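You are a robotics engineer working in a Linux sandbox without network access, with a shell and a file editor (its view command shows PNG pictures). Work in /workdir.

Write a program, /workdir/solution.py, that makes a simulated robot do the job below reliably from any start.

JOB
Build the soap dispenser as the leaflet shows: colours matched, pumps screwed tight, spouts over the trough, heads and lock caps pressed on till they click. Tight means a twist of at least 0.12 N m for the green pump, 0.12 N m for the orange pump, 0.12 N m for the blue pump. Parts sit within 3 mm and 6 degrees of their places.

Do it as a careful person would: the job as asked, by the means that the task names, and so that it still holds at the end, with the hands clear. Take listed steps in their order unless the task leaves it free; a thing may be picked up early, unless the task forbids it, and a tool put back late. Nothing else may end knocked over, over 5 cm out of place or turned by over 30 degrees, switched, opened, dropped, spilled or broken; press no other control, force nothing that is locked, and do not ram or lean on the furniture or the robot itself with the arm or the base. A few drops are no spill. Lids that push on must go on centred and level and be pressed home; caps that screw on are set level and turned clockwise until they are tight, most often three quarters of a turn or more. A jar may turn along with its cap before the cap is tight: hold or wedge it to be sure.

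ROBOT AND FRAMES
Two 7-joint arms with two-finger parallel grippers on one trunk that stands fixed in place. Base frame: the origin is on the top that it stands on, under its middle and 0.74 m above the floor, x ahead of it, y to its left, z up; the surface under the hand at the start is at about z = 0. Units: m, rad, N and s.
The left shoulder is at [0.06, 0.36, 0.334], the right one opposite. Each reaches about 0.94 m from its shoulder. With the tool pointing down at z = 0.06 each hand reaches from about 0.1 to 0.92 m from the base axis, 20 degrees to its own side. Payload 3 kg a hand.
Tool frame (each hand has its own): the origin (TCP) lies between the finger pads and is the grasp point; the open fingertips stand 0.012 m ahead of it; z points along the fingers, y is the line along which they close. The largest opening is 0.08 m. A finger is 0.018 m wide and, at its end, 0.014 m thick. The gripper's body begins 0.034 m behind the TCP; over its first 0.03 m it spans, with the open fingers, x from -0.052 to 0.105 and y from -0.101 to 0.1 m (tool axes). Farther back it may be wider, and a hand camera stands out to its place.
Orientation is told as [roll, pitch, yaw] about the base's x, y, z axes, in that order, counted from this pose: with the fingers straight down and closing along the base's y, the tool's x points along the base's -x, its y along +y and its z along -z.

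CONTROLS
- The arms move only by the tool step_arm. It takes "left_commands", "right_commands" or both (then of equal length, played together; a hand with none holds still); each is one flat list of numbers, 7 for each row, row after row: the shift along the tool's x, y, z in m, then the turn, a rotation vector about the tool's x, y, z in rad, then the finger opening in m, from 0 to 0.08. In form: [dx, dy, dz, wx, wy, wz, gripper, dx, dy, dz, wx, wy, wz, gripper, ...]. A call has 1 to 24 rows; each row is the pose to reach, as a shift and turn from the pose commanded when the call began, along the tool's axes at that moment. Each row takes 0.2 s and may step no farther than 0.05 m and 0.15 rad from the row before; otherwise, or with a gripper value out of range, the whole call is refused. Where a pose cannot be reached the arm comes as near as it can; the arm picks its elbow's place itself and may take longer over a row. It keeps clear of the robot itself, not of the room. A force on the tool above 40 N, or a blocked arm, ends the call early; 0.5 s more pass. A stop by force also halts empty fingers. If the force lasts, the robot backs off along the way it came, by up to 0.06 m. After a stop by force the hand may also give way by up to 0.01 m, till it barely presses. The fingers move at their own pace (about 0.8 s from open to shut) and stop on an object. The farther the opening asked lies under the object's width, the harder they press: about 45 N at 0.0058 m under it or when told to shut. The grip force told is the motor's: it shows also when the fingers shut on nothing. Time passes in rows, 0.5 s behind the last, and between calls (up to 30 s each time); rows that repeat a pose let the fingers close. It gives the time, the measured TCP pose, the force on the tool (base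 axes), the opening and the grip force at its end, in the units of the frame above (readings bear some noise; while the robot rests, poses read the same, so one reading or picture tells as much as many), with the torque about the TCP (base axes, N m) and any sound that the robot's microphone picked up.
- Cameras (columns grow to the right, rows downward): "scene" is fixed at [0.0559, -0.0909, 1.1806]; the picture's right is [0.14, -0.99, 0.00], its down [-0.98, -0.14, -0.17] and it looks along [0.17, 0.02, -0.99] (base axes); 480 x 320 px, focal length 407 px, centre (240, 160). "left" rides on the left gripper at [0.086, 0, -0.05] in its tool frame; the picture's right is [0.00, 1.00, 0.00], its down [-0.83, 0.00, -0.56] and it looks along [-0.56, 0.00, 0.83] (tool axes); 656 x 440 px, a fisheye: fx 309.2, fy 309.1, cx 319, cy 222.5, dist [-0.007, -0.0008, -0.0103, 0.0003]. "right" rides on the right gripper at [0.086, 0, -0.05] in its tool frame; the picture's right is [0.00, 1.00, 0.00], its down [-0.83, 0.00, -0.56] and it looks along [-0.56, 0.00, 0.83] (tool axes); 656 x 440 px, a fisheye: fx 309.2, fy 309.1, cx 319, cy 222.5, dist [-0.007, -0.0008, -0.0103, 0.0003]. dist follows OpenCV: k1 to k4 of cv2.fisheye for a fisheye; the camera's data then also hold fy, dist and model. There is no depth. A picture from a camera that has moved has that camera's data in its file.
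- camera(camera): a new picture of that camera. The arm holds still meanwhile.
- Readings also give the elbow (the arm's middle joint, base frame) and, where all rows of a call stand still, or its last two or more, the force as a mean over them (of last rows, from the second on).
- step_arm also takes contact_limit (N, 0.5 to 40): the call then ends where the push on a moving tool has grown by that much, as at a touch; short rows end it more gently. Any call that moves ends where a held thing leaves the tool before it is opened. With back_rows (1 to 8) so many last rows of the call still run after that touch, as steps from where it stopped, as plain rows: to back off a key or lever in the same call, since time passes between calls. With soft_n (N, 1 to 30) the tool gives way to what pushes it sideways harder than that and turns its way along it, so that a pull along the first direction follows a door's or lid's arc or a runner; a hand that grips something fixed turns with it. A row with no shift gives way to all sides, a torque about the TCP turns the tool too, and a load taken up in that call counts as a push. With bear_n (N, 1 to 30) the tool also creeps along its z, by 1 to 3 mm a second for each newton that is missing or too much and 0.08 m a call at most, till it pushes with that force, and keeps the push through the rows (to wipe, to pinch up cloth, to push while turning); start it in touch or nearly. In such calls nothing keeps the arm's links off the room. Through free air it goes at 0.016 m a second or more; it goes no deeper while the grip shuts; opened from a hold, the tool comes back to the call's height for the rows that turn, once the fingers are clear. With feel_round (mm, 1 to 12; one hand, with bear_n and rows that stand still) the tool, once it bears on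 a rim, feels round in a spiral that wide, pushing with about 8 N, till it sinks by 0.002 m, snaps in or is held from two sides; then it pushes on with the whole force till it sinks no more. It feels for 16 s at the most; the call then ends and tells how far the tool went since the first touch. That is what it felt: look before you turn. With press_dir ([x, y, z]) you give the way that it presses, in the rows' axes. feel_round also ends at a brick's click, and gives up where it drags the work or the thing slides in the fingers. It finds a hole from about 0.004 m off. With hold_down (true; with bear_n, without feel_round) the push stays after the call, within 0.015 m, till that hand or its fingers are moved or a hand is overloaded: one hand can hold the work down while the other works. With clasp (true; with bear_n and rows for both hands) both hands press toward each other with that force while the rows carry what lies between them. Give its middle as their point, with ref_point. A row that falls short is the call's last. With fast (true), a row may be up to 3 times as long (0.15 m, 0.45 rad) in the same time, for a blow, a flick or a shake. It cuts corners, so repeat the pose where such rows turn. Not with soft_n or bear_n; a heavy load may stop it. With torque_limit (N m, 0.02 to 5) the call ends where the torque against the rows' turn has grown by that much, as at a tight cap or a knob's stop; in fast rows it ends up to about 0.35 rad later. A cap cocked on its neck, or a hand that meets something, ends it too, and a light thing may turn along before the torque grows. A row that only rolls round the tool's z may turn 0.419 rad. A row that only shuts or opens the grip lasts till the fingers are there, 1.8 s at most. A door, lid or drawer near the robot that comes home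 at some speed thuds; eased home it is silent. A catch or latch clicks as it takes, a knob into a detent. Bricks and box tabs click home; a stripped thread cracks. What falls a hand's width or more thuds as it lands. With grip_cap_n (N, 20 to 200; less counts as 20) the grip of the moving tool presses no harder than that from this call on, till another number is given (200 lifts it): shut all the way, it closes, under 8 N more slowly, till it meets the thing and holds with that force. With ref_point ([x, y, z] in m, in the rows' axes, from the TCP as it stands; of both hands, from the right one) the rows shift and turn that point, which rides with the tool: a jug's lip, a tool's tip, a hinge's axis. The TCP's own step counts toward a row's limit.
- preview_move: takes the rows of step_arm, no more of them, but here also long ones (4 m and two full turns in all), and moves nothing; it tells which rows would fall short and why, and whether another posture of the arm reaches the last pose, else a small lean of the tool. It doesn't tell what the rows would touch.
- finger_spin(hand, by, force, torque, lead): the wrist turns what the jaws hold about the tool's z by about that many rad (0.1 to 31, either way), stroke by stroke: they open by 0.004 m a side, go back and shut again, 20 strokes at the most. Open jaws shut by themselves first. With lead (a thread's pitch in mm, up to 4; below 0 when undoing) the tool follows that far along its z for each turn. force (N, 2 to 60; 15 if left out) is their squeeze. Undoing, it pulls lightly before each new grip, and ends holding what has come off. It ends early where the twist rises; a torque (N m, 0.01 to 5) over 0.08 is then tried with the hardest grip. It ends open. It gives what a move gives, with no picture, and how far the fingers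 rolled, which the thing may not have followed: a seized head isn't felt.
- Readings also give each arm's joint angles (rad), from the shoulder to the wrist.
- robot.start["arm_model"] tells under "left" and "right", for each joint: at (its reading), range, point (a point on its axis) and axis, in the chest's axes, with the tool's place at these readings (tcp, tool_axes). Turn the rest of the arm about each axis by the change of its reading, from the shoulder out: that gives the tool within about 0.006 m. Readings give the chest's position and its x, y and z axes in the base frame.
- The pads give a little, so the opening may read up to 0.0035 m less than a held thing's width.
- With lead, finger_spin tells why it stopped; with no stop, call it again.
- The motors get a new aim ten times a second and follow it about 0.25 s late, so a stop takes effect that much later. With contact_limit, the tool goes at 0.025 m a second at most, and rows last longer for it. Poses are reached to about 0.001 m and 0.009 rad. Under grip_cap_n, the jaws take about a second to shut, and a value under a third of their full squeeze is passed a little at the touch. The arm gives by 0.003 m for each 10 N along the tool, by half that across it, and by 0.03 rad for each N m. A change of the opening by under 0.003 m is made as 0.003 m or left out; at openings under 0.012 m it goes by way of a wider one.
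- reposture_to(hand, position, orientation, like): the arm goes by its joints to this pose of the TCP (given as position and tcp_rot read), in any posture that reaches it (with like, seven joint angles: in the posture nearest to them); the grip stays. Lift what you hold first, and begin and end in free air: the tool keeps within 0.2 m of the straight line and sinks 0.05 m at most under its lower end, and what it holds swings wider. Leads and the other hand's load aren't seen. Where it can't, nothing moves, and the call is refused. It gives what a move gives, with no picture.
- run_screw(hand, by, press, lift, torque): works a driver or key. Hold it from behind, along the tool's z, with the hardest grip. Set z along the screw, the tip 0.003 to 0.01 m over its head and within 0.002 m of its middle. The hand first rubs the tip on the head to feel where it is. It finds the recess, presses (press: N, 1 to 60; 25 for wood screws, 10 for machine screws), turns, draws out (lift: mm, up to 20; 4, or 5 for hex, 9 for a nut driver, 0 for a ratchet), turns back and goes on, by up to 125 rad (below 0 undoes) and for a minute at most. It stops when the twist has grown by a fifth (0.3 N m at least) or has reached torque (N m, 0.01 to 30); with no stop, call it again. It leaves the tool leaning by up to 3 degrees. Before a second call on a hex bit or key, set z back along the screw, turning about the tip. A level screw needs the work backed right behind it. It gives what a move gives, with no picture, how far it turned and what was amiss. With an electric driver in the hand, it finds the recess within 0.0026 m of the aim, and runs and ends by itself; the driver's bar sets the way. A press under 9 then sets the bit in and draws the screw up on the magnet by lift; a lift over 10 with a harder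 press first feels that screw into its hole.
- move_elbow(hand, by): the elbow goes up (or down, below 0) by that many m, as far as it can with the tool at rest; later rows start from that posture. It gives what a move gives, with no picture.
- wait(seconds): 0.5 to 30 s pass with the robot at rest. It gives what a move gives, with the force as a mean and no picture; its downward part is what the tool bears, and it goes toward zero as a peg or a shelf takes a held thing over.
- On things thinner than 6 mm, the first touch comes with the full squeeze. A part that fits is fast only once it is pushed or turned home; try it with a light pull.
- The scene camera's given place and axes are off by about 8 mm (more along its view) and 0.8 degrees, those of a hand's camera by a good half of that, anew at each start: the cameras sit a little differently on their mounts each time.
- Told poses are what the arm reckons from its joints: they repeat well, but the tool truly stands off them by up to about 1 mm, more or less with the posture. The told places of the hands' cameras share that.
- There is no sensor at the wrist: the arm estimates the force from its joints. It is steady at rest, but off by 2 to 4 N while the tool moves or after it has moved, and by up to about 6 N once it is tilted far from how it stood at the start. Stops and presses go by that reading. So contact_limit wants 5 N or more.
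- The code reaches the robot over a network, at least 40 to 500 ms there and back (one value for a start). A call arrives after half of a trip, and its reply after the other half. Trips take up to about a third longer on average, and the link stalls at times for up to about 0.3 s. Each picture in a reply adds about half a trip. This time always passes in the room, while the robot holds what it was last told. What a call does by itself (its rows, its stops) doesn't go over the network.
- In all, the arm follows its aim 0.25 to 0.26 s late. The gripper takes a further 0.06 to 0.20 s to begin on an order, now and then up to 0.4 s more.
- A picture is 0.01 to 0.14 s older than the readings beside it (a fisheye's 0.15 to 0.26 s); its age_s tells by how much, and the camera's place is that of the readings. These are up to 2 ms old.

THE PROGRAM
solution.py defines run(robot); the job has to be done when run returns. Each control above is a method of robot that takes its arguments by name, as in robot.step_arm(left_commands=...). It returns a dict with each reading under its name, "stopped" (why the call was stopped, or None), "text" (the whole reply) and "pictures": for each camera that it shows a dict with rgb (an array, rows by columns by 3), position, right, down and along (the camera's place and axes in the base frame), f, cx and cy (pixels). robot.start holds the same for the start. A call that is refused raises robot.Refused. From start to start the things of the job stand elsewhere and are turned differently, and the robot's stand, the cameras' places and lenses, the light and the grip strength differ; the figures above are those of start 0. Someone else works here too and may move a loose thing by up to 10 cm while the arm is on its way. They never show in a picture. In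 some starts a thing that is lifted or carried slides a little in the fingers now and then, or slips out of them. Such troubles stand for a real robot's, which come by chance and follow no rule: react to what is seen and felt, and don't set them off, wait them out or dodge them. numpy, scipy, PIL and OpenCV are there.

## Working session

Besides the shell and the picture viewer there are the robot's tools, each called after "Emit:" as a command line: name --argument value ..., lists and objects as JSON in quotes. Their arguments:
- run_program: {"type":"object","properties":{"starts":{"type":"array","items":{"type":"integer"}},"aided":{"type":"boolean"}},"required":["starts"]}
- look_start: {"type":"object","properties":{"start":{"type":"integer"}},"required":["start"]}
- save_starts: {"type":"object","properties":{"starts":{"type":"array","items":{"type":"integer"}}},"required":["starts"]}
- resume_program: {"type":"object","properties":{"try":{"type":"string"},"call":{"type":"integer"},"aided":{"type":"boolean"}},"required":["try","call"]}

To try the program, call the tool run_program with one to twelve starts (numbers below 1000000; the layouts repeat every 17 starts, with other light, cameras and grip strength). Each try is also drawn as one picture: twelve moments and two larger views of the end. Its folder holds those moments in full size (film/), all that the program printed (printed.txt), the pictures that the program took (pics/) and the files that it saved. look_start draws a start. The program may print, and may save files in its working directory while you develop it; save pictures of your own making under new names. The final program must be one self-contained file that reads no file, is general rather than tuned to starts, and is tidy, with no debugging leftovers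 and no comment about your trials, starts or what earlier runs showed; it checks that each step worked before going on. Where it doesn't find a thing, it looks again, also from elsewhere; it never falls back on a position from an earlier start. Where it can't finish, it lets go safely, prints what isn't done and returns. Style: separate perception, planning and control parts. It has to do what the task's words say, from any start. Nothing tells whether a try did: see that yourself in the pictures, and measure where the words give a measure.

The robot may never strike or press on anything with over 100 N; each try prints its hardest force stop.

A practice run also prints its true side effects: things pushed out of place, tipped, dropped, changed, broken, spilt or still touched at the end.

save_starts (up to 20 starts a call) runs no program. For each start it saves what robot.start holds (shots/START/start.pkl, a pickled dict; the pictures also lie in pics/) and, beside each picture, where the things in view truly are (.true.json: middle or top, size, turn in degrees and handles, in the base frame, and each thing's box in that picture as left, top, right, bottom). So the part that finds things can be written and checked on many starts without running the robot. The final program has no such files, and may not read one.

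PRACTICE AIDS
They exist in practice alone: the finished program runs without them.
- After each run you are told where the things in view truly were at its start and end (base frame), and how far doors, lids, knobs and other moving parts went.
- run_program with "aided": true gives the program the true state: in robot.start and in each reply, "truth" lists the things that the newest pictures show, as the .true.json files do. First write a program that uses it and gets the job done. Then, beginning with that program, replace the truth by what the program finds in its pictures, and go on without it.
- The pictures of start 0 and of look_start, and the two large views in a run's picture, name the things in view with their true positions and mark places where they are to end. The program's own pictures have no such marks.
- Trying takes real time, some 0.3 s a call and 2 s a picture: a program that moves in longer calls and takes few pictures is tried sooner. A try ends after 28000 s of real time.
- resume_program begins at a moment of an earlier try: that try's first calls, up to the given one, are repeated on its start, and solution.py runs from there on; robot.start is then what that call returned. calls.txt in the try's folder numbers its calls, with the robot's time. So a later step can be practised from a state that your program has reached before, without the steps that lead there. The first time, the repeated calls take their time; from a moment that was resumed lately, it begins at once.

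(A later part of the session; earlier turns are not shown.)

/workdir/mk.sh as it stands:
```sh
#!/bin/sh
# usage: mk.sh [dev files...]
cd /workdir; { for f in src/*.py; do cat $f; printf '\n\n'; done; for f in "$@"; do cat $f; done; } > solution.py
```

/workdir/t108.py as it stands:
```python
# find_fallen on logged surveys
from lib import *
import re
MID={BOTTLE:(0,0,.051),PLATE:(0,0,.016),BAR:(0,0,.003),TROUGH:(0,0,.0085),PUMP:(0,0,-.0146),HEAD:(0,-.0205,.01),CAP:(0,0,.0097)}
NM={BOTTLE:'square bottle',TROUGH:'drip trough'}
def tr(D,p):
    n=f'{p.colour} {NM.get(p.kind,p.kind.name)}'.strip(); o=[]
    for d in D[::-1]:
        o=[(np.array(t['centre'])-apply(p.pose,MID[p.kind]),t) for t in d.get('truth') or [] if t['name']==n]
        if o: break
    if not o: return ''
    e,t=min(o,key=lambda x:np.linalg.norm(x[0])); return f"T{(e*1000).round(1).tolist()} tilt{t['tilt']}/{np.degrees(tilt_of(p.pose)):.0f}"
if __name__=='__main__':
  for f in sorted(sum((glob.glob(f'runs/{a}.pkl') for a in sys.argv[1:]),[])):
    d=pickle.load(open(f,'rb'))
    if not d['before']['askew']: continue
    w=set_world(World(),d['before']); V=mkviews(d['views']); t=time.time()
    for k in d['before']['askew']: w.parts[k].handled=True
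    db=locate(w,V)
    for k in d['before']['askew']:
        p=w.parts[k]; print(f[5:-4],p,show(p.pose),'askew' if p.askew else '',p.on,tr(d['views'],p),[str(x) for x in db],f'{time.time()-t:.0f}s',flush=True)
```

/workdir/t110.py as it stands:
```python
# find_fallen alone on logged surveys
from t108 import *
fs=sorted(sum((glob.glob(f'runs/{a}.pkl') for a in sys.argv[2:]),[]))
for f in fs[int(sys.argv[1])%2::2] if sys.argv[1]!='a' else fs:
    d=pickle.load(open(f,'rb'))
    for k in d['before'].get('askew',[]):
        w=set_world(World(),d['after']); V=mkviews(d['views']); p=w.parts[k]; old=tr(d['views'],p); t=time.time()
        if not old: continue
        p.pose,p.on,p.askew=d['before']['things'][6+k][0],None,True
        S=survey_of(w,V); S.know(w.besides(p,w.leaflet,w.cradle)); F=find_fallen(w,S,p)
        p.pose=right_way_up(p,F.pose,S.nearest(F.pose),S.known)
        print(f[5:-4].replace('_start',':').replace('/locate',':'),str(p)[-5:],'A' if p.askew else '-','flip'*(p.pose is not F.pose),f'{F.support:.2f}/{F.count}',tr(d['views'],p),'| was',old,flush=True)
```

```bash
cd /workdir && (timeout 570 python3 t110.py 0 '038_*/locate*' > o1.txt 2>&1 & timeout 570 python3 t110.py 1 '038_*/locate*' > o2.txt 2>&1; wait); sort o1.txt o2.txt | tr -d ',' | grep -v "6[345]:.: *\(plate\|ottle\)" | cut -c5- | sed 's/| was.*tilt/| /'
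```

```text
63:3 plate A  0.80/290 T[0.6 0.2 -0.0] tilt0/1 | 0/0
63:4 ottle A  0.57/784 T[0.3 0.4 -0.9] tilt0/0 | 0/0
64:3 plate A  0.76/367 T[-0.1 -0.1 0.5] tilt1/0 | 1/0
65:3 plate A  0.75/404 T[-0.9 0.1 -0.6] tilt0/2 | 0/0
65:4 ottle -  0.56/844 T[-0.5 -0.3 0.3] tilt90/90 | 90/90
65:5 ottle -  0.69/892 T[-0.7 0.2 0.3] tilt90/90 | 90/90
66:3 plate A  0.68/630 T[-0.9 0.4 -1.2] tilt66/70 | 66/70
66:4 rough A  0.70/1069 T[-1.7 -1.2 3.8] tilt0/1 | 0/1
66:5 rough A  0.71/1160 T[-1.0 -0.7 4.8] tilt1/2 | 1/88
66:6 rough A  0.59/1065 T[-0.2 1.9 3.6] tilt1/1 | 1/86
66:7 rough A  0.68/1133 T[-2.3 0.5 -0.4] tilt1/7 | 1/7
66:8  head -  0.62/796 T[-0.3 0.8 0.0] tilt0/0 | 0/0
67:3 rough A  0.76/1082 T[0.7 -0.3 -0.7] tilt1/4 | 1/4
68:3 rough A  0.88/1160 T[-0.6 0.1 -1.0] tilt0/2 | 0/0
69:3 plate -  0.47/319 T[-15.9 -1.7 2.0] tilt112/0 | 112/7
69:4 plate A  0.63/448 T[-1.7 -0.0 1.8] tilt112/90 | 112/92
69:5 plate -  0.53/667 T[-0.4 0.6 -0.0] tilt90/90 | 90/90
69:6 plate -  0.61/645 T[2.6 -1.2 -0.0] tilt90/90 | 90/90
71:3 plate A  0.64/375 T[2.0 0.5 -1.5] tilt4/11 | 4/0
71:4 plate - flip 0.93/741 T[-0.6 0.0 -0.0] tilt90/90 | 90/86
71:5 plate - flip 0.83/737 T[-0.8 -0.3 -0.0] tilt90/90 | 90/90
71:6 rough A  0.68/1044 T[-2.4 0.4 -3.3] tilt0/3 | 0/3
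71:7 rough A  0.75/1113 T[-0.7 0.8 -0.6] tilt0/3 | 0/0
72:3 plate A  0.54/382 T[1.3 2.7 -4.1] tilt0/1 | 0/1
73:10  head A  0.77/752 T[-1.9 0.6 -0.7] tilt24/26 | 24/26
73:11  head A  0.69/752 T[-1.7 0.3 -0.9] tilt24/26 | 24/26
73:14  head A  0.60/760 T[-2.2 0.7 -3.2] tilt24/28 | 24/28
73:15  head A  0.62/766 T[-2.1 0.1 -1.8] tilt24/26 | 24/26
73:18  head -  0.48/727 T[-1.2 1.4 11.0] tilt24/0 | 24/24
73:19  head A  0.56/766 T[-2.1 0.2 -1.2] tilt24/25 | 24/25
73:22  head A  0.56/813 T[-2.5 0.7 -0.9] tilt24/25 | 24/25
73:25  head -  0.60/776 T[-1.5 1.5 3.0] tilt24/0 | 24/0
73:28  head A  0.51/829 T[-2.8 0.8 -1.9] tilt24/24 | 24/24
73:3 rough A  0.81/1105 T[-0.2 0.7 0.1] tilt0/0 | 0/0
73:5 k bar -  0.94/1730 T[-0.2 0.6 0.0] tilt0/0 | 0/0
73:8  head -  0.63/664 T[0.4 2.0 0.0] tilt180/0 | 180/0
74:3 plate A  0.88/404 T[-0.6 0.6 0.7] tilt0/2 | 0/0
```

```bash
cd /workdir && ls && wc -l src/* dev/* && cat mk.sh && cat dev/hook.py
```

```text
both.sh
dev
dimfit.py
e1.py
e_find.py
e_kit.py
e_plan.py
ed.py
f1.py
f2.py
found0.pkl
found1.pkl
found10.pkl
found11.pkl
found12.pkl
found13.pkl
found14.pkl
found15.pkl
found16.pkl
found2.pkl
found3.pkl
found4.pkl
found5.pkl
found6.pkl
found7.pkl
found8.pkl
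found9.pkl
inhand.pkl
inhand2.pkl
k0.py
lay.py
layouts.pkl
lg.sh
lib.py
m1.py
mk.sh
mo9.pkl
mont.py
o1.txt
o2.txt
ortho.py
paths.pkl
pics
runs
shots
sl.py
solution.py
src
src_037
src_038
st.py
start0
sv.py
t1.py
t10.py
t100.py
t101.py
t102.py
t103.py
t104.py
t105.py
t106.py
t107.py
t108.py
t109.py
t11.py
t110.py
t12.py
t13.py
t14.py
t15.py
t16.py
t17.py
t18.py
t19.py
t2.py
t20.py
t21.py
t22.py
t23.py
t24.py
t25.py
t26.py
t27.py
t28.py
t29.py
t3.py
t30.py
t31.py
t32.py
t33.py
t34.py
t35.py
t36.py
t37.py
t38.py
t39.py
t4.py
t40.py
t41.py
t42.py
t43.py
t44.py
t45.py
t46.py
t47.py
t48.py
t49.py
t5.py
t50.py
t52.py
t53.py
t54.py
t55.py
t56.py
t57.py
t58.py
t59.py
t6.py
t60.py
t61.py
t62.py
t63.py
t64.py
t65.py
t66.py
t67.py
t68.py
t69.py
t7.py
t70.py
t71.py
t72.py
t73.py
t74.py
t75.py
t76.py
t77.py
t78.py
t79.py
t8.py
t80.py
t81.py
t82.py
t83.py
t84.py
t85.py
t86.py
t87.py
t88.py
t89.py
t9.py
t90.py
t91.py
t92.py
t93.py
t94.py
t95.py
t96.py
t97.py
t98.py
t99.py
tr.py
tri.py
    103 src/a_geom.py
    199 src/b_shape.py
    105 src/c_arm.py
    311 src/d_kit.py
    347 src/e_view.py
    459 src/f_find.py
    571 src/g_plan.py
    198 src/h_control.py
     98 src/i_scout.py
    348 src/j_job.py
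    111 dev/b_shape_old.py
     44 dev/base.py
     14 dev/e1.py
     45 dev/e10.py
     16 dev/e11.py
     27 dev/e12.py
      9 dev/e13.py
     34 dev/e14.py
     21 dev/e15.py
     10 dev/e16.py
     54 dev/e17.py
      2 dev/e18.py
     17 dev/e19.py
     60 dev/e2.py
     24 dev/e3.py
     15 dev/e4.py
     31 dev/e5.py
     11 dev/e6.py
     32 dev/e7.py
     34 dev/e8.py
     63 dev/e9.py
     37 dev/exp_b.py
     16 dev/exp_r.py
     24 dev/exp_slide.py
    130 dev/hook.py
      0 dev/src_ctx7
      0 dev/src_ctx9
     31 dev/stub0.py
   3651 totalwc: dev/src_ctx7: Is a directory
wc: dev/src_ctx9: Is a directory
```

```bash
cd /workdir && cat mk.sh && cat dev/hook.py && cat ed.py
```

```text
#!/bin/sh
# usage: mk.sh [dev files...]
cd /workdir; { for f in src/*.py; do cat $f; printf '\n\n'; done; for f in "$@"; do cat $f; done; } > solution.py
import pickle,time
np.set_printoptions(precision=3,suppress=True,linewidth=170)
_LOG=open('log.txt','w'); CLK=[0]
def log(*a): print(*a,file=_LOG,flush=True)
_print=print
def print(*a,**k):
    _print(*a,**k)
    if 'file' not in k: log('!!',*a)
def show(T): return '['+' '.join(f'{x:.1f}' for x in T[:3,3]*1000)+'|'+' '.join(f'{x:.1f}' for x in np.degrees(turn_of(T)))+']'
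_vi=View.__init__
def _vi2(s,picture,*a): _vi(s,picture,*a); s.pic={k:picture[k] for k in('rgb','f','fy','cx','cy','dist')}; s.opening=a[1]
View.__init__=_vi2
_lk=Hand.look; NV=[0]
def _lk2(s):
    v=_lk(s); v.side=s.name; NV[0]+=1; v.n=NV[0]; w=s.world
    v.load=s.load and (w.parts.index(s.load.part),s.load.held)
    if w.stand.pose is not None: pickle.dump(dict(vdict(v),world=wdict(w)),open(f'v{v.n}.pkl','wb'))
    return v
Hand.look=_lk2
def vdict(v): return dict(pic=v.pic,tool=v.tool,mount=v.camera.mount,tint=v.camera.table_tint,balls=v.balls,hand=v.side,opening=v.opening,load=v.load,n=v.n)
def wdict(w): return dict(table=w.table,things=[(t.pose,None if t.on is None else w.fixtures.index(t.on)) for t in w.fixtures+w.parts],in_hand=[k for k,p in enumerate(w.parts) if p.in_hand],askew=[k for k,p in enumerate(w.parts) if p.askew])
_loc=locate; NL=[0]; QUIET=[0]
def locate(w,views):
    QUIET[0]=1; before=wdict(w); d=_loc(w,views); NL[0]+=1; QUIET[0]=0
    pickle.dump(dict(views=[vdict(v) for v in views],before=before,after=wdict(w)),open(f'locate{NL[0]}.pkl','wb'))
    moved=[f'{t}{show(t.pose)}' for t,(P,_) in zip(w.fixtures+w.parts,before['things']) if P is not None and t.pose is not None and distance(P,t.pose)>0.006]
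    log('locate',NL[0],len(views),'doubt',[str(t) for t in d],'moved',moved); return d
_cal=calibrate
def calibrate(t,g,V,sc):
    QUIET[0]=1; f,M=_cal(t,g,V,sc); QUIET[0]=0
    if f>0.5: log('cal',len(V),round(f,2),show(inverse(V[0].camera.mount)@M))
    return f,M
_ar=Adjustment.refine
def _ar2(s):
    r=_ar(s)
    if len(s.things)>1: log('adjust',round(r,2),*[show(inverse(M)@c.mount) for M,c in zip(s.mounts,s.cameras)])
    return r
Adjustment.refine=_ar2
_fit=fit
def fit(thing,guess,views,play,*a,**k):
    f=_fit(thing,guess,views,play,*a,**k)
    if not QUIET[0] and NL[0]: log(f'     fit v{views[-1].n} {thing} {play[0]*1000:.1f}',show(inverse(guess)@f.pose),f'{f.support:.2f}/{f.count}')
    return f
_rd=Hand._read
def _rd2(s,r):
    CLK[0]=r.get('clock')
    try: _rd(s,r)
    finally:
        if s.stopped or r.get('heard'): log(f'     t={CLK[0]} z={s.pose[2,3]*1000:.1f} F={s.force} Tz={s.torque[2]:.2f} w={s.width}',r.get('heard') or '',s.stopped[:150])
Hand._read=_rd2
def _trace(cls,name,before,after=None):
    f=getattr(cls,name)
    def g(s,*a,**k):
        if before: log(before(s,*a,**k))
        r=f(s,*a,**k)
        if after: log(after(s,r,*a,**k))
        return r
    setattr(cls,name,g)
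_trace(Builder,'take',lambda s,w:f"== t={CLK[0]} cpu={time.process_time():.0f} take {w.part} {w.hand} grip#{w.part.kind.grips.index(w.grip) if w.grip in w.part.kind.grips else -1} {w.grip.cost:.1f}+{w.take.cost:.1f}+{w.leave.cost:.1f} {'' if w.seats else 'RELAY '+show(w.leave.place)}",lambda s,r,w:f'   took {r} w={s.crew.hands[w.hand].width}')
def _rel(s,h): p=h.load.part; return show(inverse(s.world.goal(p,p.pose))@p.pose)
_trace(Builder,'seat',lambda s,h,short:f'   touch {_rel(s,h)} short={short}',lambda s,r,h,short:f'   seated {_rel(s,h)} fast={h.load.part.fast}')
_trace(Builder,'recover',lambda s,afresh:f'== t={CLK[0]} recover {afresh}',lambda s,r,afresh:f'   recovered t={CLK[0]} cpu={time.process_time():.0f}')
_trace(Scout,'seek_stand',None,lambda s,r,h:f'   seek {r} {show(s.world.stand.pose)}{tline(s.world.stand)}')
_trace(Builder,'screw',lambda s,p:f'== t={CLK[0]} screw {p}',lambda s,r,p:f'   screwed t={CLK[0]}')
_trace(Builder,'tap_home',lambda s,p:f'== t={CLK[0]} tap {p}')
_trace(Hand,'steer',None,lambda s,r,t,P:f'   miss {((apply(s.pose,P)-apply(t,P))[:,:2]*1000).round(1).tolist()}')

# ---- truth logging (aided tries only)
KN={'dispenser stand':STAND,'square bottle':BOTTLE,'name plate':PLATE,'lock bar':BAR,'drip trough':TROUGH,'pump':PUMP,'pump head':HEAD,'lock cap':CAP}
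MID={STAND:(0,0,.0535),BOTTLE:(0,0,.051),PLATE:(0,0,.016),BAR:(0,0,.003),TROUGH:(0,0,.0085),PUMP:(0,0,-.0146),HEAD:(0,-.0205,.01),CAP:(0,0,.0097)}
TRUTH=[None]; SEEN={}
def truth_of(th):
    best=None
    for t in TRUTH[0] or []:
        n=t['name']; col=n.split()[0] if n.split()[0] in COLOURS else ''
        if KN.get(n[len(col):].strip()) is th.kind and col==th.colour:
            e=np.array(t['centre'])-apply(th.pose,MID[th.kind])
            if best is None or np.linalg.norm(e)<np.linalg.norm(best[0]): best=(e,t)
    return best
def tline(th):
    b=truth_of(th)
    if not b: return ''
    e,t=b; return f" T{(e@th.pose[:3,:3]*1000).round(1).tolist()} yaw{np.degrees(wrap(np.radians(t['yaw'])-yaw_of(th.pose),2*math.pi/th.kind.turns)) if th.kind.turns!=ROUND else 0:.1f} tilt{t['tilt']}/{np.degrees(tilt_of(th.pose)):.0f}"
class Spy:
    def __init__(s,r): s._r=r
    def __getattr__(s,k): return getattr(s._r,k)
    def camera(s,**k):
        r=s._r.camera(**k); TRUTH[0]=r.get('truth')
        for t in TRUTH[0] or []:
            old=SEEN.get(t['name']); c=np.array(t['centre']); SEEN[t['name']]=(c,t['yaw'],t['tilt'])
            held=any(p.in_hand and t['name'].startswith(p.colour) and KN.get(t['name'][len(p.colour):].strip()) is p.kind for p in W[0].parts)
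            if held: SEEN[t['name']]=None
            elif old and t['name']!='lock cap' and (np.linalg.norm(c-old[0])>0.0035 or abs(t['tilt']-old[2])>4): log(f"   ** v{NV[0]+1} {t['name']} {old[0]} -> {c} yaw {old[1]}->{t['yaw']} tilt {t['tilt']}")
        return r
W=[None]
_bi=Builder.__init__
def _bi2(s,robot): _bi(s,Spy(robot)); W[0]=s.world
Builder.__init__=_bi2
_fih=fit_in_hand
def fit_in_hand(world,part,held,view):
    f=_fih(world,part,held,view); log(f'   hand v{view.n} before{tline(replace(part,pose=view.tool@held))} after{tline(replace(part,pose=view.tool@f.pose))} d={show(inverse(held)@f.pose)}'); return f
_vd=vdict
def vdict(v): return dict(_vd(v),truth=TRUTH[0])
_cf=confirm
def confirm(world,thing,views,shift,**k):
    r=_cf(world,thing,views,shift,**k)
    if shift<=1 and thing.kind in MID: log(f'       {thing} {r}{tline(thing)}')
    return r
_pl=Hand.play
def _pl2(s,tools,**o):
    t0=s.torque[2]; r=_pl(s,tools,**o)
    if len(tools)==2 and tools[0] is tools[1]: log(f'     test Tz {t0:.2f} -> {s.torque[2]:.2f} lag {angle_between(s.pose,tools[0]):.3f} z={s.pose[2,3]*1000:.1f}')
    if 'torque_limit' in o: log(f'     stroke {r} Tz {t0:.2f} -> {s.torque[2]:.2f} Fz {s.force[2]} z={s.pose[2,3]*1000:.1f} w={s.width}')
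    return r
Hand.play=_pl2
_fis=fit_in_seat
def fit_in_seat(world,part,view):
    got=[]; global fit; f0=fit
    def fit(*a,**k): got.append(f0(*a,**k)); return got[-1]
    try: r=_fis(world,part,view)
    finally: fit=f0
    log(f'   inseat v{view[-1].n} {part} {bool(r)} {show(inverse(part.pose)@got[0].pose)} {got[0].support:.2f}/{got[0].count}{tline(part)}'); return r
_ff=find_fallen
def find_fallen(world,survey,part):
    f=_ff(world,survey,part); log(f'   fallen {part} {show(f.pose)} {f.support:.2f}/{f.count} askew={part.askew}{tline(replace(part,pose=f.pose))}'); return f
def _rp(s,**k):
    try: return s._r.reposture_to(**k)
    except s._r.Refused as e:
        log('   REFUSED',k['hand'],'from',W[0].postures[k['hand']].round(3).tolist(),'to',ARMS[k['hand']].from_readings(np.array(k['like'])).round(3).tolist(),'other',W[0].postures[OTHER[k['hand']]].round(2).tolist(),e); raise
Spy.reposture_to=_rp
def sub(f,a,b):
    f=f if '/' in f or f.endswith('.py') else [x for x in __import__('glob').glob(f'src/{f}_*.py')][0]
    s=open(f).read(); assert s.count(a)==1,(f,a,s.count(a)); open(f,'w').write(s.replace(a,b))
def cut(f,a,b,new):
    f=f if '/' in f or f.endswith('.py') else [x for x in __import__('glob').glob(f'src/{f}_*.py')][0]
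    s=open(f).read(); assert s.count(a)==1,(f,a,s.count(a)); i=s.index(a); j=s.index(b,i+1) if b else len(s); open(f,'w').write(s[:i]+new+s[j:])
```

```bash
cd /workdir && cat src/f_find.py
```

```text
# ======================================================================================
# Perception: finding things on the table
# ======================================================================================

LIKELY = 0.38   # support from which a thing counts as being where it was thought to be


def table_tint(views):
    """The commonest tint that the views show on the table in front of the robot."""
    points = np.stack(np.meshgrid(np.arange(0.1, 0.6, 0.004), np.arange(-0.45, 0.45, 0.004), [0.0]), -1).reshape(-1, 3)
    tints = np.vstack([view.raw_tint.at(pixels)[view.clear.at(pixels) > 0.99]
                       for view in views for pixels in [view.project(points)]])
    tint = np.median(tints, 0)
    for radius in (0.1, 0.06, 0.04, 0.03, 0.03):
        tint = tints[np.linalg.norm(tints - tint, axis=1) < radius].mean(0)
    return tint


def top_heights(kind, place, cells):
    """Height of a thing's top over each of the table's points; minus infinity beside the thing."""
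    eye, local = np.r_[place[:2, 3], 50], inverse(place)
    rays = unit(np.c_[cells.reshape(-1, 2), np.zeros(cells.size // 2)] - eye)
    depths = kind.shape.cast(apply(local, eye), rays @ local[:3, :3].T)[0]
    return (eye[2] + depths * rays[:, 2]).reshape(cells.shape[:-1])


class Survey:
    """What several views show of a part of the table, laid on level planes and seen from above."""

    CELL = 2.5 * MM
    LAYER = 3 * MM

    def __init__(self, views, low=(-0.15, -0.95), high=(0.85, 1.05)):
        self.views = views
        self.classes = [view.classes() for view in views]
        self.cells = np.stack(np.meshgrid(*(np.arange(a, b, self.CELL) for a, b in zip(low, high)), indexing="ij"), -1)
        self.layers = {}
        self.known = []
        self.seated = []

    def erase(self, boxes, tints):
        """Takes out of the views what is explained by boxes with these tints."""
        corners = boxes.grown(2 * MM).corners()
        for view, classes in zip(self.views, self.classes):
            mask = np.zeros(classes.shape[:2], np.uint8)
            for box in corners:
                if view.within(view.project(box), -60).any():
                    seams = view.project(np.linspace(box[:, None], box, 3).reshape(-1, 3))
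                    cv2.fillConvexPoly(mask, cv2.convexHull(seams.round().astype(np.int32)), 1)
            mask = cv2.dilate(mask, np.ones((3, 3))) > 0
            erased = classes[mask] * np.isin(CLASSES, tints)
            classes[mask] -= erased
            classes[mask, -1] += erased.sum(1, dtype=np.uint8)
        self.layers.clear()

    def window(self, point, reach):
        """The part of the survey that lies round a point."""
        window = copy.copy(self)
        steps = np.arange(-reach, reach, self.CELL)
        window.cells, window.layers = point[:2] + np.stack(np.meshgrid(steps, steps, indexing="ij"), -1), {}
        return window

    def know(self, things):
        for thing in things:
            self.erase(thing.hull, [thing.tint, "grey", "glare"] + ["wood"] * (thing.tint == "orange"))
            self.known.append(thing)

    def layer(self, height):
        """For each tint, the share of the views that show it at each point of the plane. Near views count more."""
        height = round(height / self.LAYER) * self.LAYER
        if height not in self.layers:
            points = np.dstack([self.cells, np.full(self.cells.shape[:2], height)]).astype(np.float32)
            shown = 0
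            for view, classes in zip(self.views, self.classes):
                rays = apply(inverse(view.pose).astype(np.float32), points)
                pixels, weight = view.pixels(rays).astype(np.float32), np.sum(rays ** 2, -1, keepdims=True) ** -1.5
                shown += weight / 255 * cv2.remap(classes, pixels, None, cv2.INTER_LINEAR)
            self.layers[height] = dict(zip(CLASSES, np.moveaxis(shown / (shown[..., :-1].sum(-1, keepdims=True) + 0.3), -1, 0)))
        return self.layers[height]

    def table(self):
        """Where the table ends: its least and its greatest x and y."""
        shown = self.layer(0)["table"] > 0.6
        xs, ys = self.cells[:, 0, 0], self.cells[0, :, 1]
        ends = []
        for places, shares, low in ((xs, shown[:, abs(ys) < 0.5].mean(1), 0), (ys, shown[(xs > 0.1) & (xs < 0.7)].mean(0), -0.4)):
            bare = places[shares < 0.08]
            ends.append((bare[bare < low].max(initial=places[0]), bare[bare > 0.45].min(initial=places[-1])))
        return np.transpose(ends)

    def matches(self, thing, rest, count=2, yaws=None):
        """The poses at which the footprint of the thing, resting so, best matches its tint; each with its score."""
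        kind = thing.kind
        low, high = kind.shape.outline.at(rest).bounds()
        reach = math.hypot(*np.maximum(-low[0], high[0])[:2])
        half = math.ceil(reach / self.CELL) + 6
        steps = self.CELL * np.arange(-3 * half, 3 * half + 1) / 3
        tops = top_heights(kind, rest, np.stack(np.meshgrid(steps, steps, indexing="ij"), -1))
        level = apply(rest, (0, 0, kind.level * MM))[2]
        inside = (tops > -MM) & (tops < level + 65 * MM)
        away = ndimage.distance_transform_edt(~inside) * self.CELL / 3
        around = (away > 2 * MM) & (away < 11 * MM) & np.isinf(tops)
        template = cv2.blur(9 * (inside / inside.sum() - around / around.sum()), (3, 3))

        layer = self.layer(level)
        evidence = np.maximum(layer[thing.tint] + 0.7 * layer["glare"] - layer["table"], 0)
        if yaws is None:
            period = 2 * math.pi / (1 if tilt_of(rest) else kind.turns)
            yaws = [0] if spins(thing, rest) else np.arange(0, period, max(3 * MM / reach, 0.03))
        best, best_yaw = np.full(evidence.shape, -1.0, np.float32), np.zeros(evidence.shape)
        for yaw in yaws:
            turn = cv2.getRotationMatrix2D((3 * half, 3 * half), math.degrees(yaw), 1)
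            scores = cv2.filter2D(evidence, -1, cv2.warpAffine(template, turn, template.shape)[::3, ::3],
                                  borderType=cv2.BORDER_CONSTANT)
            best_yaw[scores > best] = yaw
            best = np.maximum(best, scores)
        peaks = np.argwhere((best == ndimage.maximum_filter(best, 9)) & (best > 0.08))
        peaks = sorted(map(tuple, peaks), key=lambda peak: -best[peak])[:count]
        return [(float(best[peak]), planar(*self.cells[peak], 0, best_yaw[peak]) @ rest) for peak in peaks]

    def shows(self, thing, place):
        """The share of the thing's tint along its middle line, were it at the place."""
        low, high = thing.kind.shape.outline.bounds()
        points = apply(place, np.linspace((0.8 * low[0, 0], 0, 0), (0.8 * high[0, 0], 0, 0), 12))
        layer = self.layer(place[2, 3] + thing.kind.level * MM)[thing.tint]
        return ndimage.map_coordinates(layer, ((points[:, :2] - self.cells[0, 0]) / self.CELL).T, order=1).mean()

    def nearest(self, place, count=4):
        """The views that show a place best."""
        point = apply(place, [(0, 0, 0.01)])
        views = [view for view in self.views if view.within(view.project(point))[0] and not view.hidden(point, self.known)[0]]
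        return sorted(views, key=lambda view: distance(view.pose, place))[:count] or self.views[:1]

    def fit(self, thing, place, shift=3):
        return fit_resting(thing, place, self.nearest(place), shift, self.known, self.seated if thing.kind is STAND else ())

    def find(self, thing):
        """The likeliest fit of the thing anywhere in the survey, or None."""
        matches = [match for rest in thing.rests for match in self.matches(thing, rest, 5)]
        belief, best = 0.0, None
        for score, place in sorted(matches, key=lambda match: -match[0]):
            for twin in thing.kind.twins if 0.5 * math.sqrt(score) > belief else ():
                found = self.fit(thing, upright(place) @ planar(yaw=twin) @ inverse(upright(place)) @ place)
                if math.sqrt(score) * found.weight ** 2 > belief:
                    belief, best = math.sqrt(score) * found.weight ** 2, found
        return best

    def tumbled(self, thing):
        """The pose, turned any way, with the most of the thing's tint in it and the least beside it. Bred from random poses."""
        layers = [self.layer(height) for height in np.arange(0, CLUTTER + 0.03, self.LAYER)]
        volume = np.dstack([(layer[thing.tint] - layer["table"]) / (1 + layer["known"]) for layer in layers])
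        origin, voxel = np.r_[self.cells[0, 0], 0], np.array([self.CELL, self.CELL, self.LAYER])
        middle = thing.kind.shape.outline.poses[0]
        edges = apply(inverse(middle), RANDOM.permutation(thing.kind.shape.points)[:70])
        outward = np.sign(edges) * (np.abs(edges) > thing.kind.shape.outline.halves - 3 * MM)
        body = np.vstack([edges - 1.5 * MM * outward, edges + 6 * MM * outward])
        weights = np.r_[np.ones(len(edges)), -0.6 * outward.any(1)] / len(edges)
        odds = np.maximum(volume, 0.001).ravel().astype(float) ** 4
        centres = origin + voxel * np.transpose(np.unravel_index(RANDOM.choice(len(odds), 12000, p=odds / odds.sum()), volume.shape))
        turns = (Rotation.from_rotvec(RANDOM.uniform(-math.pi, math.pi, (12000, 1)) * (0, 0, 1))
                 * Rotation.from_rotvec(RANDOM.normal(size=(12000, 3)) * RANDOM.uniform(0, 1, (12000, 1)) * (1.6, 0.6, 0)))
        for step in MM * np.array([8, 6, 5, 4, 3, 2, 1.5, 1, 0.7, 0]):
            points = centres[:, None] + body @ turns.as_matrix().swapaxes(1, 2)
            fill = ndimage.map_coordinates(volume, ((points - origin) / voxel).T, order=1, mode="nearest").T @ weights
            lowest = points[:, :len(edges), 2].min(1)
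            parents = np.repeat(np.argsort(np.maximum(-50 * lowest, np.minimum(5 * lowest, 0.1)) - fill)[:150], 30)
            steps = step * RANDOM.normal(size=(len(parents), 6)) * RANDOM.uniform(0, 1, (len(parents), 1))
            centres = centres[parents] + steps[:, :3]
            turns = turns[parents] * Rotation.from_rotvec(steps[:, 3:] / levers(thing))
        return pose(centres[0], turns[0].as_rotvec()) @ inverse(middle)


def upright(place):
    return planar(*place[:3, 3], yaw_of(place))


def spins(thing, place):
    """Whether the thing looks the same however it is turned on the spot."""
    return thing.kind.turns == ROUND and abs(place[2, 2]) > 0.9


def levers(thing):
    """How far the thing reaches out from each of its three axes."""
    halves = thing.kind.shape.outline.halves[0]
    return np.maximum(np.roll(halves, 1), np.roll(halves, 2))


def turned_over(thing, place, turn):
    """The pose turned about the thing's middle."""
    middle = thing.kind.shape.outline.poses[0]
    return place @ middle @ pose(turn=turn) @ inverse(middle)


def lettering(place, views, scenery):
    """How much whiter a plate at the place is where its lettering belongs than where it would be upside down."""
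    total = 0.0
    for view in views:
        face = math.copysign(2 * MM, apply(inverse(place), view.pose[:3, 3])[1])
        rows = [apply(place, np.linspace((-0.016, face, z), (0.016, face, z), 24)) for z in (0.0107, 0.0217)]
        tints = [view.raw_tint.at(view.project(row)) - view.camera.table_tint - TINTS["grey"] for row in rows]
        shown = ~view.hidden(rows[0], scenery) & ~view.hidden(rows[1], scenery)
        total += np.sum((np.linalg.norm(tints[0], axis=1) - np.linalg.norm(tints[1], axis=1))[shown])
    return total


def right_way_up(thing, place, views, scenery):
    """The pose itself, or for a part that may have fallen its twin the other way up, if the views speak for that."""
    twin = turned_over(thing, place, (0, math.pi, 0))
    if thing.kind is PLATE and tilt_of(place) > 0.2 and lettering(place, views, scenery) < 0:
        return twin
    if thing.handled and thing.kind in (TROUGH, CAP, HEAD):
        this, other = (fit_resting(thing, guess, views, 2, scenery) for guess in (place, twin))
        if other.evidence > 1.15 * max(this.evidence, 10):
            return other.pose
    return place


def fit_resting(thing, place, views, shift, scenery, riders=()):
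    """Fit of a thing that may be off by that many millimetres. Its height and tilt are known, unless it lies askew."""
    turns = np.degrees(shift * MM / levers(thing)) + 0.2
    if thing.askew:
        return fit(thing, place, views, spread(shift, shift, shift, *turns), scenery, place @ thing.kind.shape.outline.poses[0])
    yaw = 0 if spins(thing, place) else turns.min()
    found = fit(thing, place, views, spread(shift, shift, 0.5, 0, 0, yaw), scenery, upright(place), riders)
    return replace(found, pose=raised(found.pose, place[2, 3] - found.pose[2, 3]))


def survey_of(world, views):
    """A survey of the table without the robot and the leaflet."""
    survey = Survey(views, world.table[0] + 0.025, world.table[1] - 0.025)
    survey.erase(ROBOT_FEET, ["grey", "glare"])
    survey.seated = world.seated
    if world.leaflet.pose is not None:
        survey.erase(world.leaflet.hull.grown(np.array([15, 8, 3]) * MM), CLASSES[1:])
        survey.known.append(world.leaflet)
    return survey


def fit_leaflet(world, place, views):
    for shift in (10, 4):
        place = fit(world.leaflet, place, views, spread(shift, shift, 0.5, 0.3, 0.2, shift / 6), [], upright(place)).pose
    return place


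def find_leaflet(world, views):
    """The leaflet leans at the back of the table and faces the robot."""
    matches = survey_of(world, views).matches(world.leaflet, LEAFLET.rests[0], 1, np.radians(np.arange(-160, -20, 2)))
    return fit_leaflet(world, matches[0][1], views) if matches else None


def find_fallen(world, survey, part):
    """Where a part lies that has fallen: anywhere in one of its usual ways, or askew near the place where it fell."""
    def merit(fitted):
        sunken = apply(fitted.pose, part.kind.shape.points)[:, 2].min() < -3 * MM
        return fitted.evidence * (0.7 if sunken or part.kind is BOTTLE and fitted.pose[2, 2] < -0.3 else 1)

    part.handled = True
    at_rest, axis = replace(part, askew=False), np.array((0, 1, 0) if part.kind is HEAD else (1, 0, 0))
    tumbled = survey.window(part.pose[:3, 3], 0.12 + levers(part).max()).tumbled(part)
    plain = survey.find(at_rest)
    guesses = [turned_over(part, tumbled, quarter * math.pi / 2 * axis) for quarter in range(4)]
    guesses += [part.pose, world.goal(part)] + ([plain.pose] if plain else [])
    found = max((survey.fit(part, guess, shift) for guess in guesses for shift in (2, 5)), key=merit)
    for shift in (4, 3, 2, 1):
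        found = max(found, survey.fit(part, found.pose, shift), key=merit)
    if part.kind in (BAR, PLATE) and found.pose[2, 2] < -0.3:
        found.pose = turned_over(part, found.pose, (math.pi, 0, 0))
    rest = settled(part, found.pose, 4.5 * MM)
    if rest is not found.pose:
        found, part.askew = replace(found, pose=survey.fit(at_rest, rest, 1).pose), False
    if plain and merit(plain) > merit(found) * (0.85 if part.askew else 1):
        found, part.askew = plain, False
    return found


def stays(world, survey, thing):
    """The fit of a thing at its last known place, or for a plate in a slot of the holder; None if it has no such place."""
    if thing.kind is PLATE and world.holder.pose is not None and not thing.handled:
        slot = max((world.holder.pose @ slot for slot in HOLDER_SLOTS), key=lambda slot: survey.shows(thing, slot))
        if survey.shows(thing, slot) > 0.3:
            return Fit(slot, 1.0, 0)
    if thing.pose is None:
        return None
    riders = world.seated if thing is world.stand else []
    return fit_resting(thing, thing.pose, survey.nearest(thing.pose), 3, world.besides(thing, *riders), riders)


def find_again(world, survey, thing):
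    """Where a thing is now: at its last known place, unless the views leave doubt and another place fits much better."""
    if thing.askew:
        return find_fallen(world, survey, thing)
    if thing.kind is HOLDER and thing.pose is None:
        def plates_in(strip):
            return sum(survey.shows(plate, strip @ slot) for plate in world.of_kind(PLATE) for slot in HOLDER_SLOTS)

        strips = [place for _, place in survey.matches(thing, np.eye(4))]
        return survey.fit(thing, max(strips, key=plates_in)) if strips else None
    here = stays(world, survey, thing)
    if here and here.support > thing.kind.sure + 0.1:
        return here
    elsewhere = survey.find(thing)
    return elsewhere if elsewhere and (not here or elsewhere.support > here.support + 0.08) else here


def sits(world, part, place):
    """Whether a part at the place is in its seat, if not yet pressed or screwed home."""
    goal = raised(world.goal(part, place), part.kind.proud / 2)
    corners = part.kind.shape.outline.corners()[0]
    off = apply(place, corners) - apply(goal, corners)
    return math.hypot(*off.mean(0)[:2]) < 3 * MM and np.abs(off[:, 2]).max() < part.kind.proud / 2 + 2.8 * MM


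def carrier_of(world, part):
    """The fixture on which a part rests, if any."""
    if world.stand.pose is not None and sits(world, part, part.pose):
        return world.stand
    carrier = {PLATE: world.holder, PUMP: world.rack, HEAD: world.board, BAR: world.cradle}.get(part.kind)
    if carrier and carrier.pose is not None and part.pose[2, 3] > 4 * MM:
        return carrier if carrier.kind.shape.outline.at(carrier.pose).gaps_to_points(part.pose[None, :3, 3]).min() < 5 * MM else None
    return None


def locate(world, views):
    """Finds all that is not seated: first what has stayed in place, then the rest, big things first.

    Returns the things about which the views leave doubt.
    """
    if world.leaflet.pose is not None:
        world.leaflet.pose = fit_leaflet(world, world.leaflet.pose, views)
    survey, doubtful = survey_of(world, views), []

    def accept(thing, found):
        world.move(thing, right_way_up(thing, found.pose, survey.nearest(found.pose), survey.known))
        survey.know([thing] + survey.seated * (thing is world.stand))

    things = [thing for kind in (STAND, BAR, BOTTLE, PUMP, TROUGH, RACK, HOLDER, BOARD, PLATE, HEAD, CAP)
              for thing in world.of_kind(kind) if not thing.seated and not thing.in_hand]
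    for thing in things:
        found = None if thing.pose is None or thing.askew else stays(world, survey, thing)
        if found and found.support > thing.kind.sure + 0.1:
            accept(thing, found)
    for thing in sorted((thing for thing in things if thing not in survey.known), key=lambda thing: thing.askew):
        found = find_again(world, survey, thing)
        if found is None or found.support < thing.kind.sure:
            doubtful.append(thing)
        if found:
            accept(thing, found)
    bar = world.part(BAR)
    if bar.loose and not bar.askew and bar.pose[2, 3] > 6 * MM:
        world.cradle.pose = planar(*bar.pose[:2, 3], 0, yaw_of(bar.pose))
    for part in world.parts:
        if part.loose:
            part.on = None if part in doubtful else carrier_of(world, part)
            if part.seated:
                part.pose, part.askew = world.goal(part, part.pose), False
    return doubtful


def relocate_stand(world, views):
    """Finds the stand near its last known place. Tells whether the views leave no doubt."""
    survey = survey_of(world, views).window(world.stand.pose[:3, 3], 0.28)
    survey.know(world.besides(world.stand, world.leaflet, *world.seated))
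    found = find_again(world, survey, world.stand)
    if found.support > STAND.sure + 0.1:
        world.move(world.stand, found.pose)
    return found.support > STAND.sure + 0.1


# ======================================================================================
# Perception: close looks while at work
# ======================================================================================

def believable(thing, found):
    """Whether a fit shows the thing where it was expected. Chance gives less support to a fit with many points."""
    return found.support > min(LIKELY, thing.kind.sure - 0.05) - 0.08 * (found.count > 1000)


def confirm(world, thing, views, shift, or_hide=False):
    """Corrects the pose of a thing that may be off by some millimetres. Tells whether the views show it there."""
    riders = world.seated if thing is world.stand else []
    found = fit_resting(thing, thing.pose, views, shift, world.besides(thing, *riders), riders)
    there = believable(thing, found) and distance(found.pose, thing.pose) < 10 * MM
    if there:
        world.move(thing, found.pose)
    return there or or_hide and found.count < 60


def sighted(world, thing, views):
    """Like confirm, for a thing that was last seen from afar."""
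    return confirm(world, thing, views, 3) and confirm(world, thing, views, 1)


def fit_head(head, views, scenery):
    """A head rests level or nods on its spout. Gives its pose and whether it nods."""
    def fitted(rest, askew):
        place = planar(*head.pose[:2, 3], 0, yaw_of(head.pose)) @ rest
        for some, shift in ((views[:1], 3), (views[:1], 1), (views, 1)):
            found = fit_resting(replace(head, askew=askew), place, some, shift, scenery)
            place = found.pose
        return found

    level = max((fitted(rest, False) for rest in HEAD.rests if rest is not NODDING), key=lambda found: found.support)
    nodding = fitted(NODDING, True)
    return (nodding.pose, True) if nodding.support > level.support + 0.1 else (level.pose, False)


def fit_slotted(world, plate, views):
    """A plate stands in its slot of the holder or leans against one side of it. Gives its pose and whether it leans."""
    slot = min((world.holder.pose @ slot for slot in HOLDER_SLOTS), key=lambda slot: distance(slot, plate.pose))
    fits = [fit(plate, slot @ pose(turn=(lean, 0, 0)), views, spread(1.5, 0.7, 0.5, 2, 0.3, 1.5), world.besides(plate))
            for lean in (0, 0.25, -0.25)]
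    place = max(fits, key=lambda found: found.support).pose
    return (place, True) if tilt_of(place) > 0.12 else (plate.pose, plate.askew)


def examine(world, part, views):
    """Settles how a part lies that is about to be taken. Tells whether it is still there in the last of the views."""
    scenery = world.besides(part)
    if fit_resting(part, part.pose, views[-1:], 1, scenery).support < LIKELY / 2:
        return False
    if part.kind is HEAD and tilt_of(part.pose) < 0.6:
        part.pose, part.askew = fit_head(part, views, scenery)
    if part.on is world.holder:
        part.pose, part.askew = fit_slotted(world, part, views)
    part.pose = right_way_up(part, part.pose, views, scenery)
    return confirm(world, part, views, 1)


def fit_in_hand(world, part, held, view):
    """The part's pose in the tool's frame: about where it was, unless the view clearly shows that it has slid."""
    pivot = upright(view.tool @ planar(yaw=math.pi / 2)) @ planar(yaw=math.pi / 2)
    place, give, blur = view.tool @ held, spread(*part.kind.give), spread(0.5, 0.4, 0.4, 0.4, 0.6, 0.6)
    steady, slid = (fit(part, place, [view], play, world.things, pivot) for play in (blur, np.maximum(blur, give)))
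    scan = EdgeScan(part, steady.pose, view, world.things, 2)
    moves = np.sum(scan.pull * (apply(slid.pose @ inverse(steady.pose), scan.points) - scan.points), 1)
    found = slid if slid.support > steady.support + 0.11 and np.sum(np.abs(moves) > 3) > 2 else steady
    move = inverse(pivot) @ found.pose @ inverse(place) @ pivot
    move = pose(*np.split(np.r_[move[:3, 3], turn_of(move)] * (give > 0), 2))
    return replace(found, pose=inverse(view.tool) @ pivot @ move @ inverse(pivot) @ place)


def beside_stand(world, view, part):
    """The view, corrected so that it shows the stand just where it is thought to be."""
    stand, riders, view = world.stand, [rider for rider in world.seated if rider is not part], copy.copy(view)
    found = fit(stand, stand.pose, [view], spread(1.5, 1.5, 1, 0.3, 0.3, 0.6), world.besides(stand, *riders), riders=riders)
    view.tool = stand.pose @ inverse(found.pose) @ view.tool
    return view


def fit_in_seat(world, part, views):
    """The pose of a part that is in its seat or caught a little over it, or None if the views do not show it there."""
    views, proud, options = [beside_stand(world, view, part) for view in views], part.kind.proud / MM, []
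    for rise in [proud / 2] if proud or part.kind is BOTTLE else [0, 2.5, 5]:
        tilts = np.degrees((0.8 + rise / 2) * MM / levers(part))
        play = spread(0.7, 0.7, 2.5 if proud else 0.5, *tilts[:2], 0.3)
        found = fit(part, raised(part.pose, rise * MM), views, play, world.besides(part))
        options.append((found.support - 0.01 * rise, found))
    found = max(options, key=lambda option: option[0])[1]
    return found.pose if believable(part, found) else None
```

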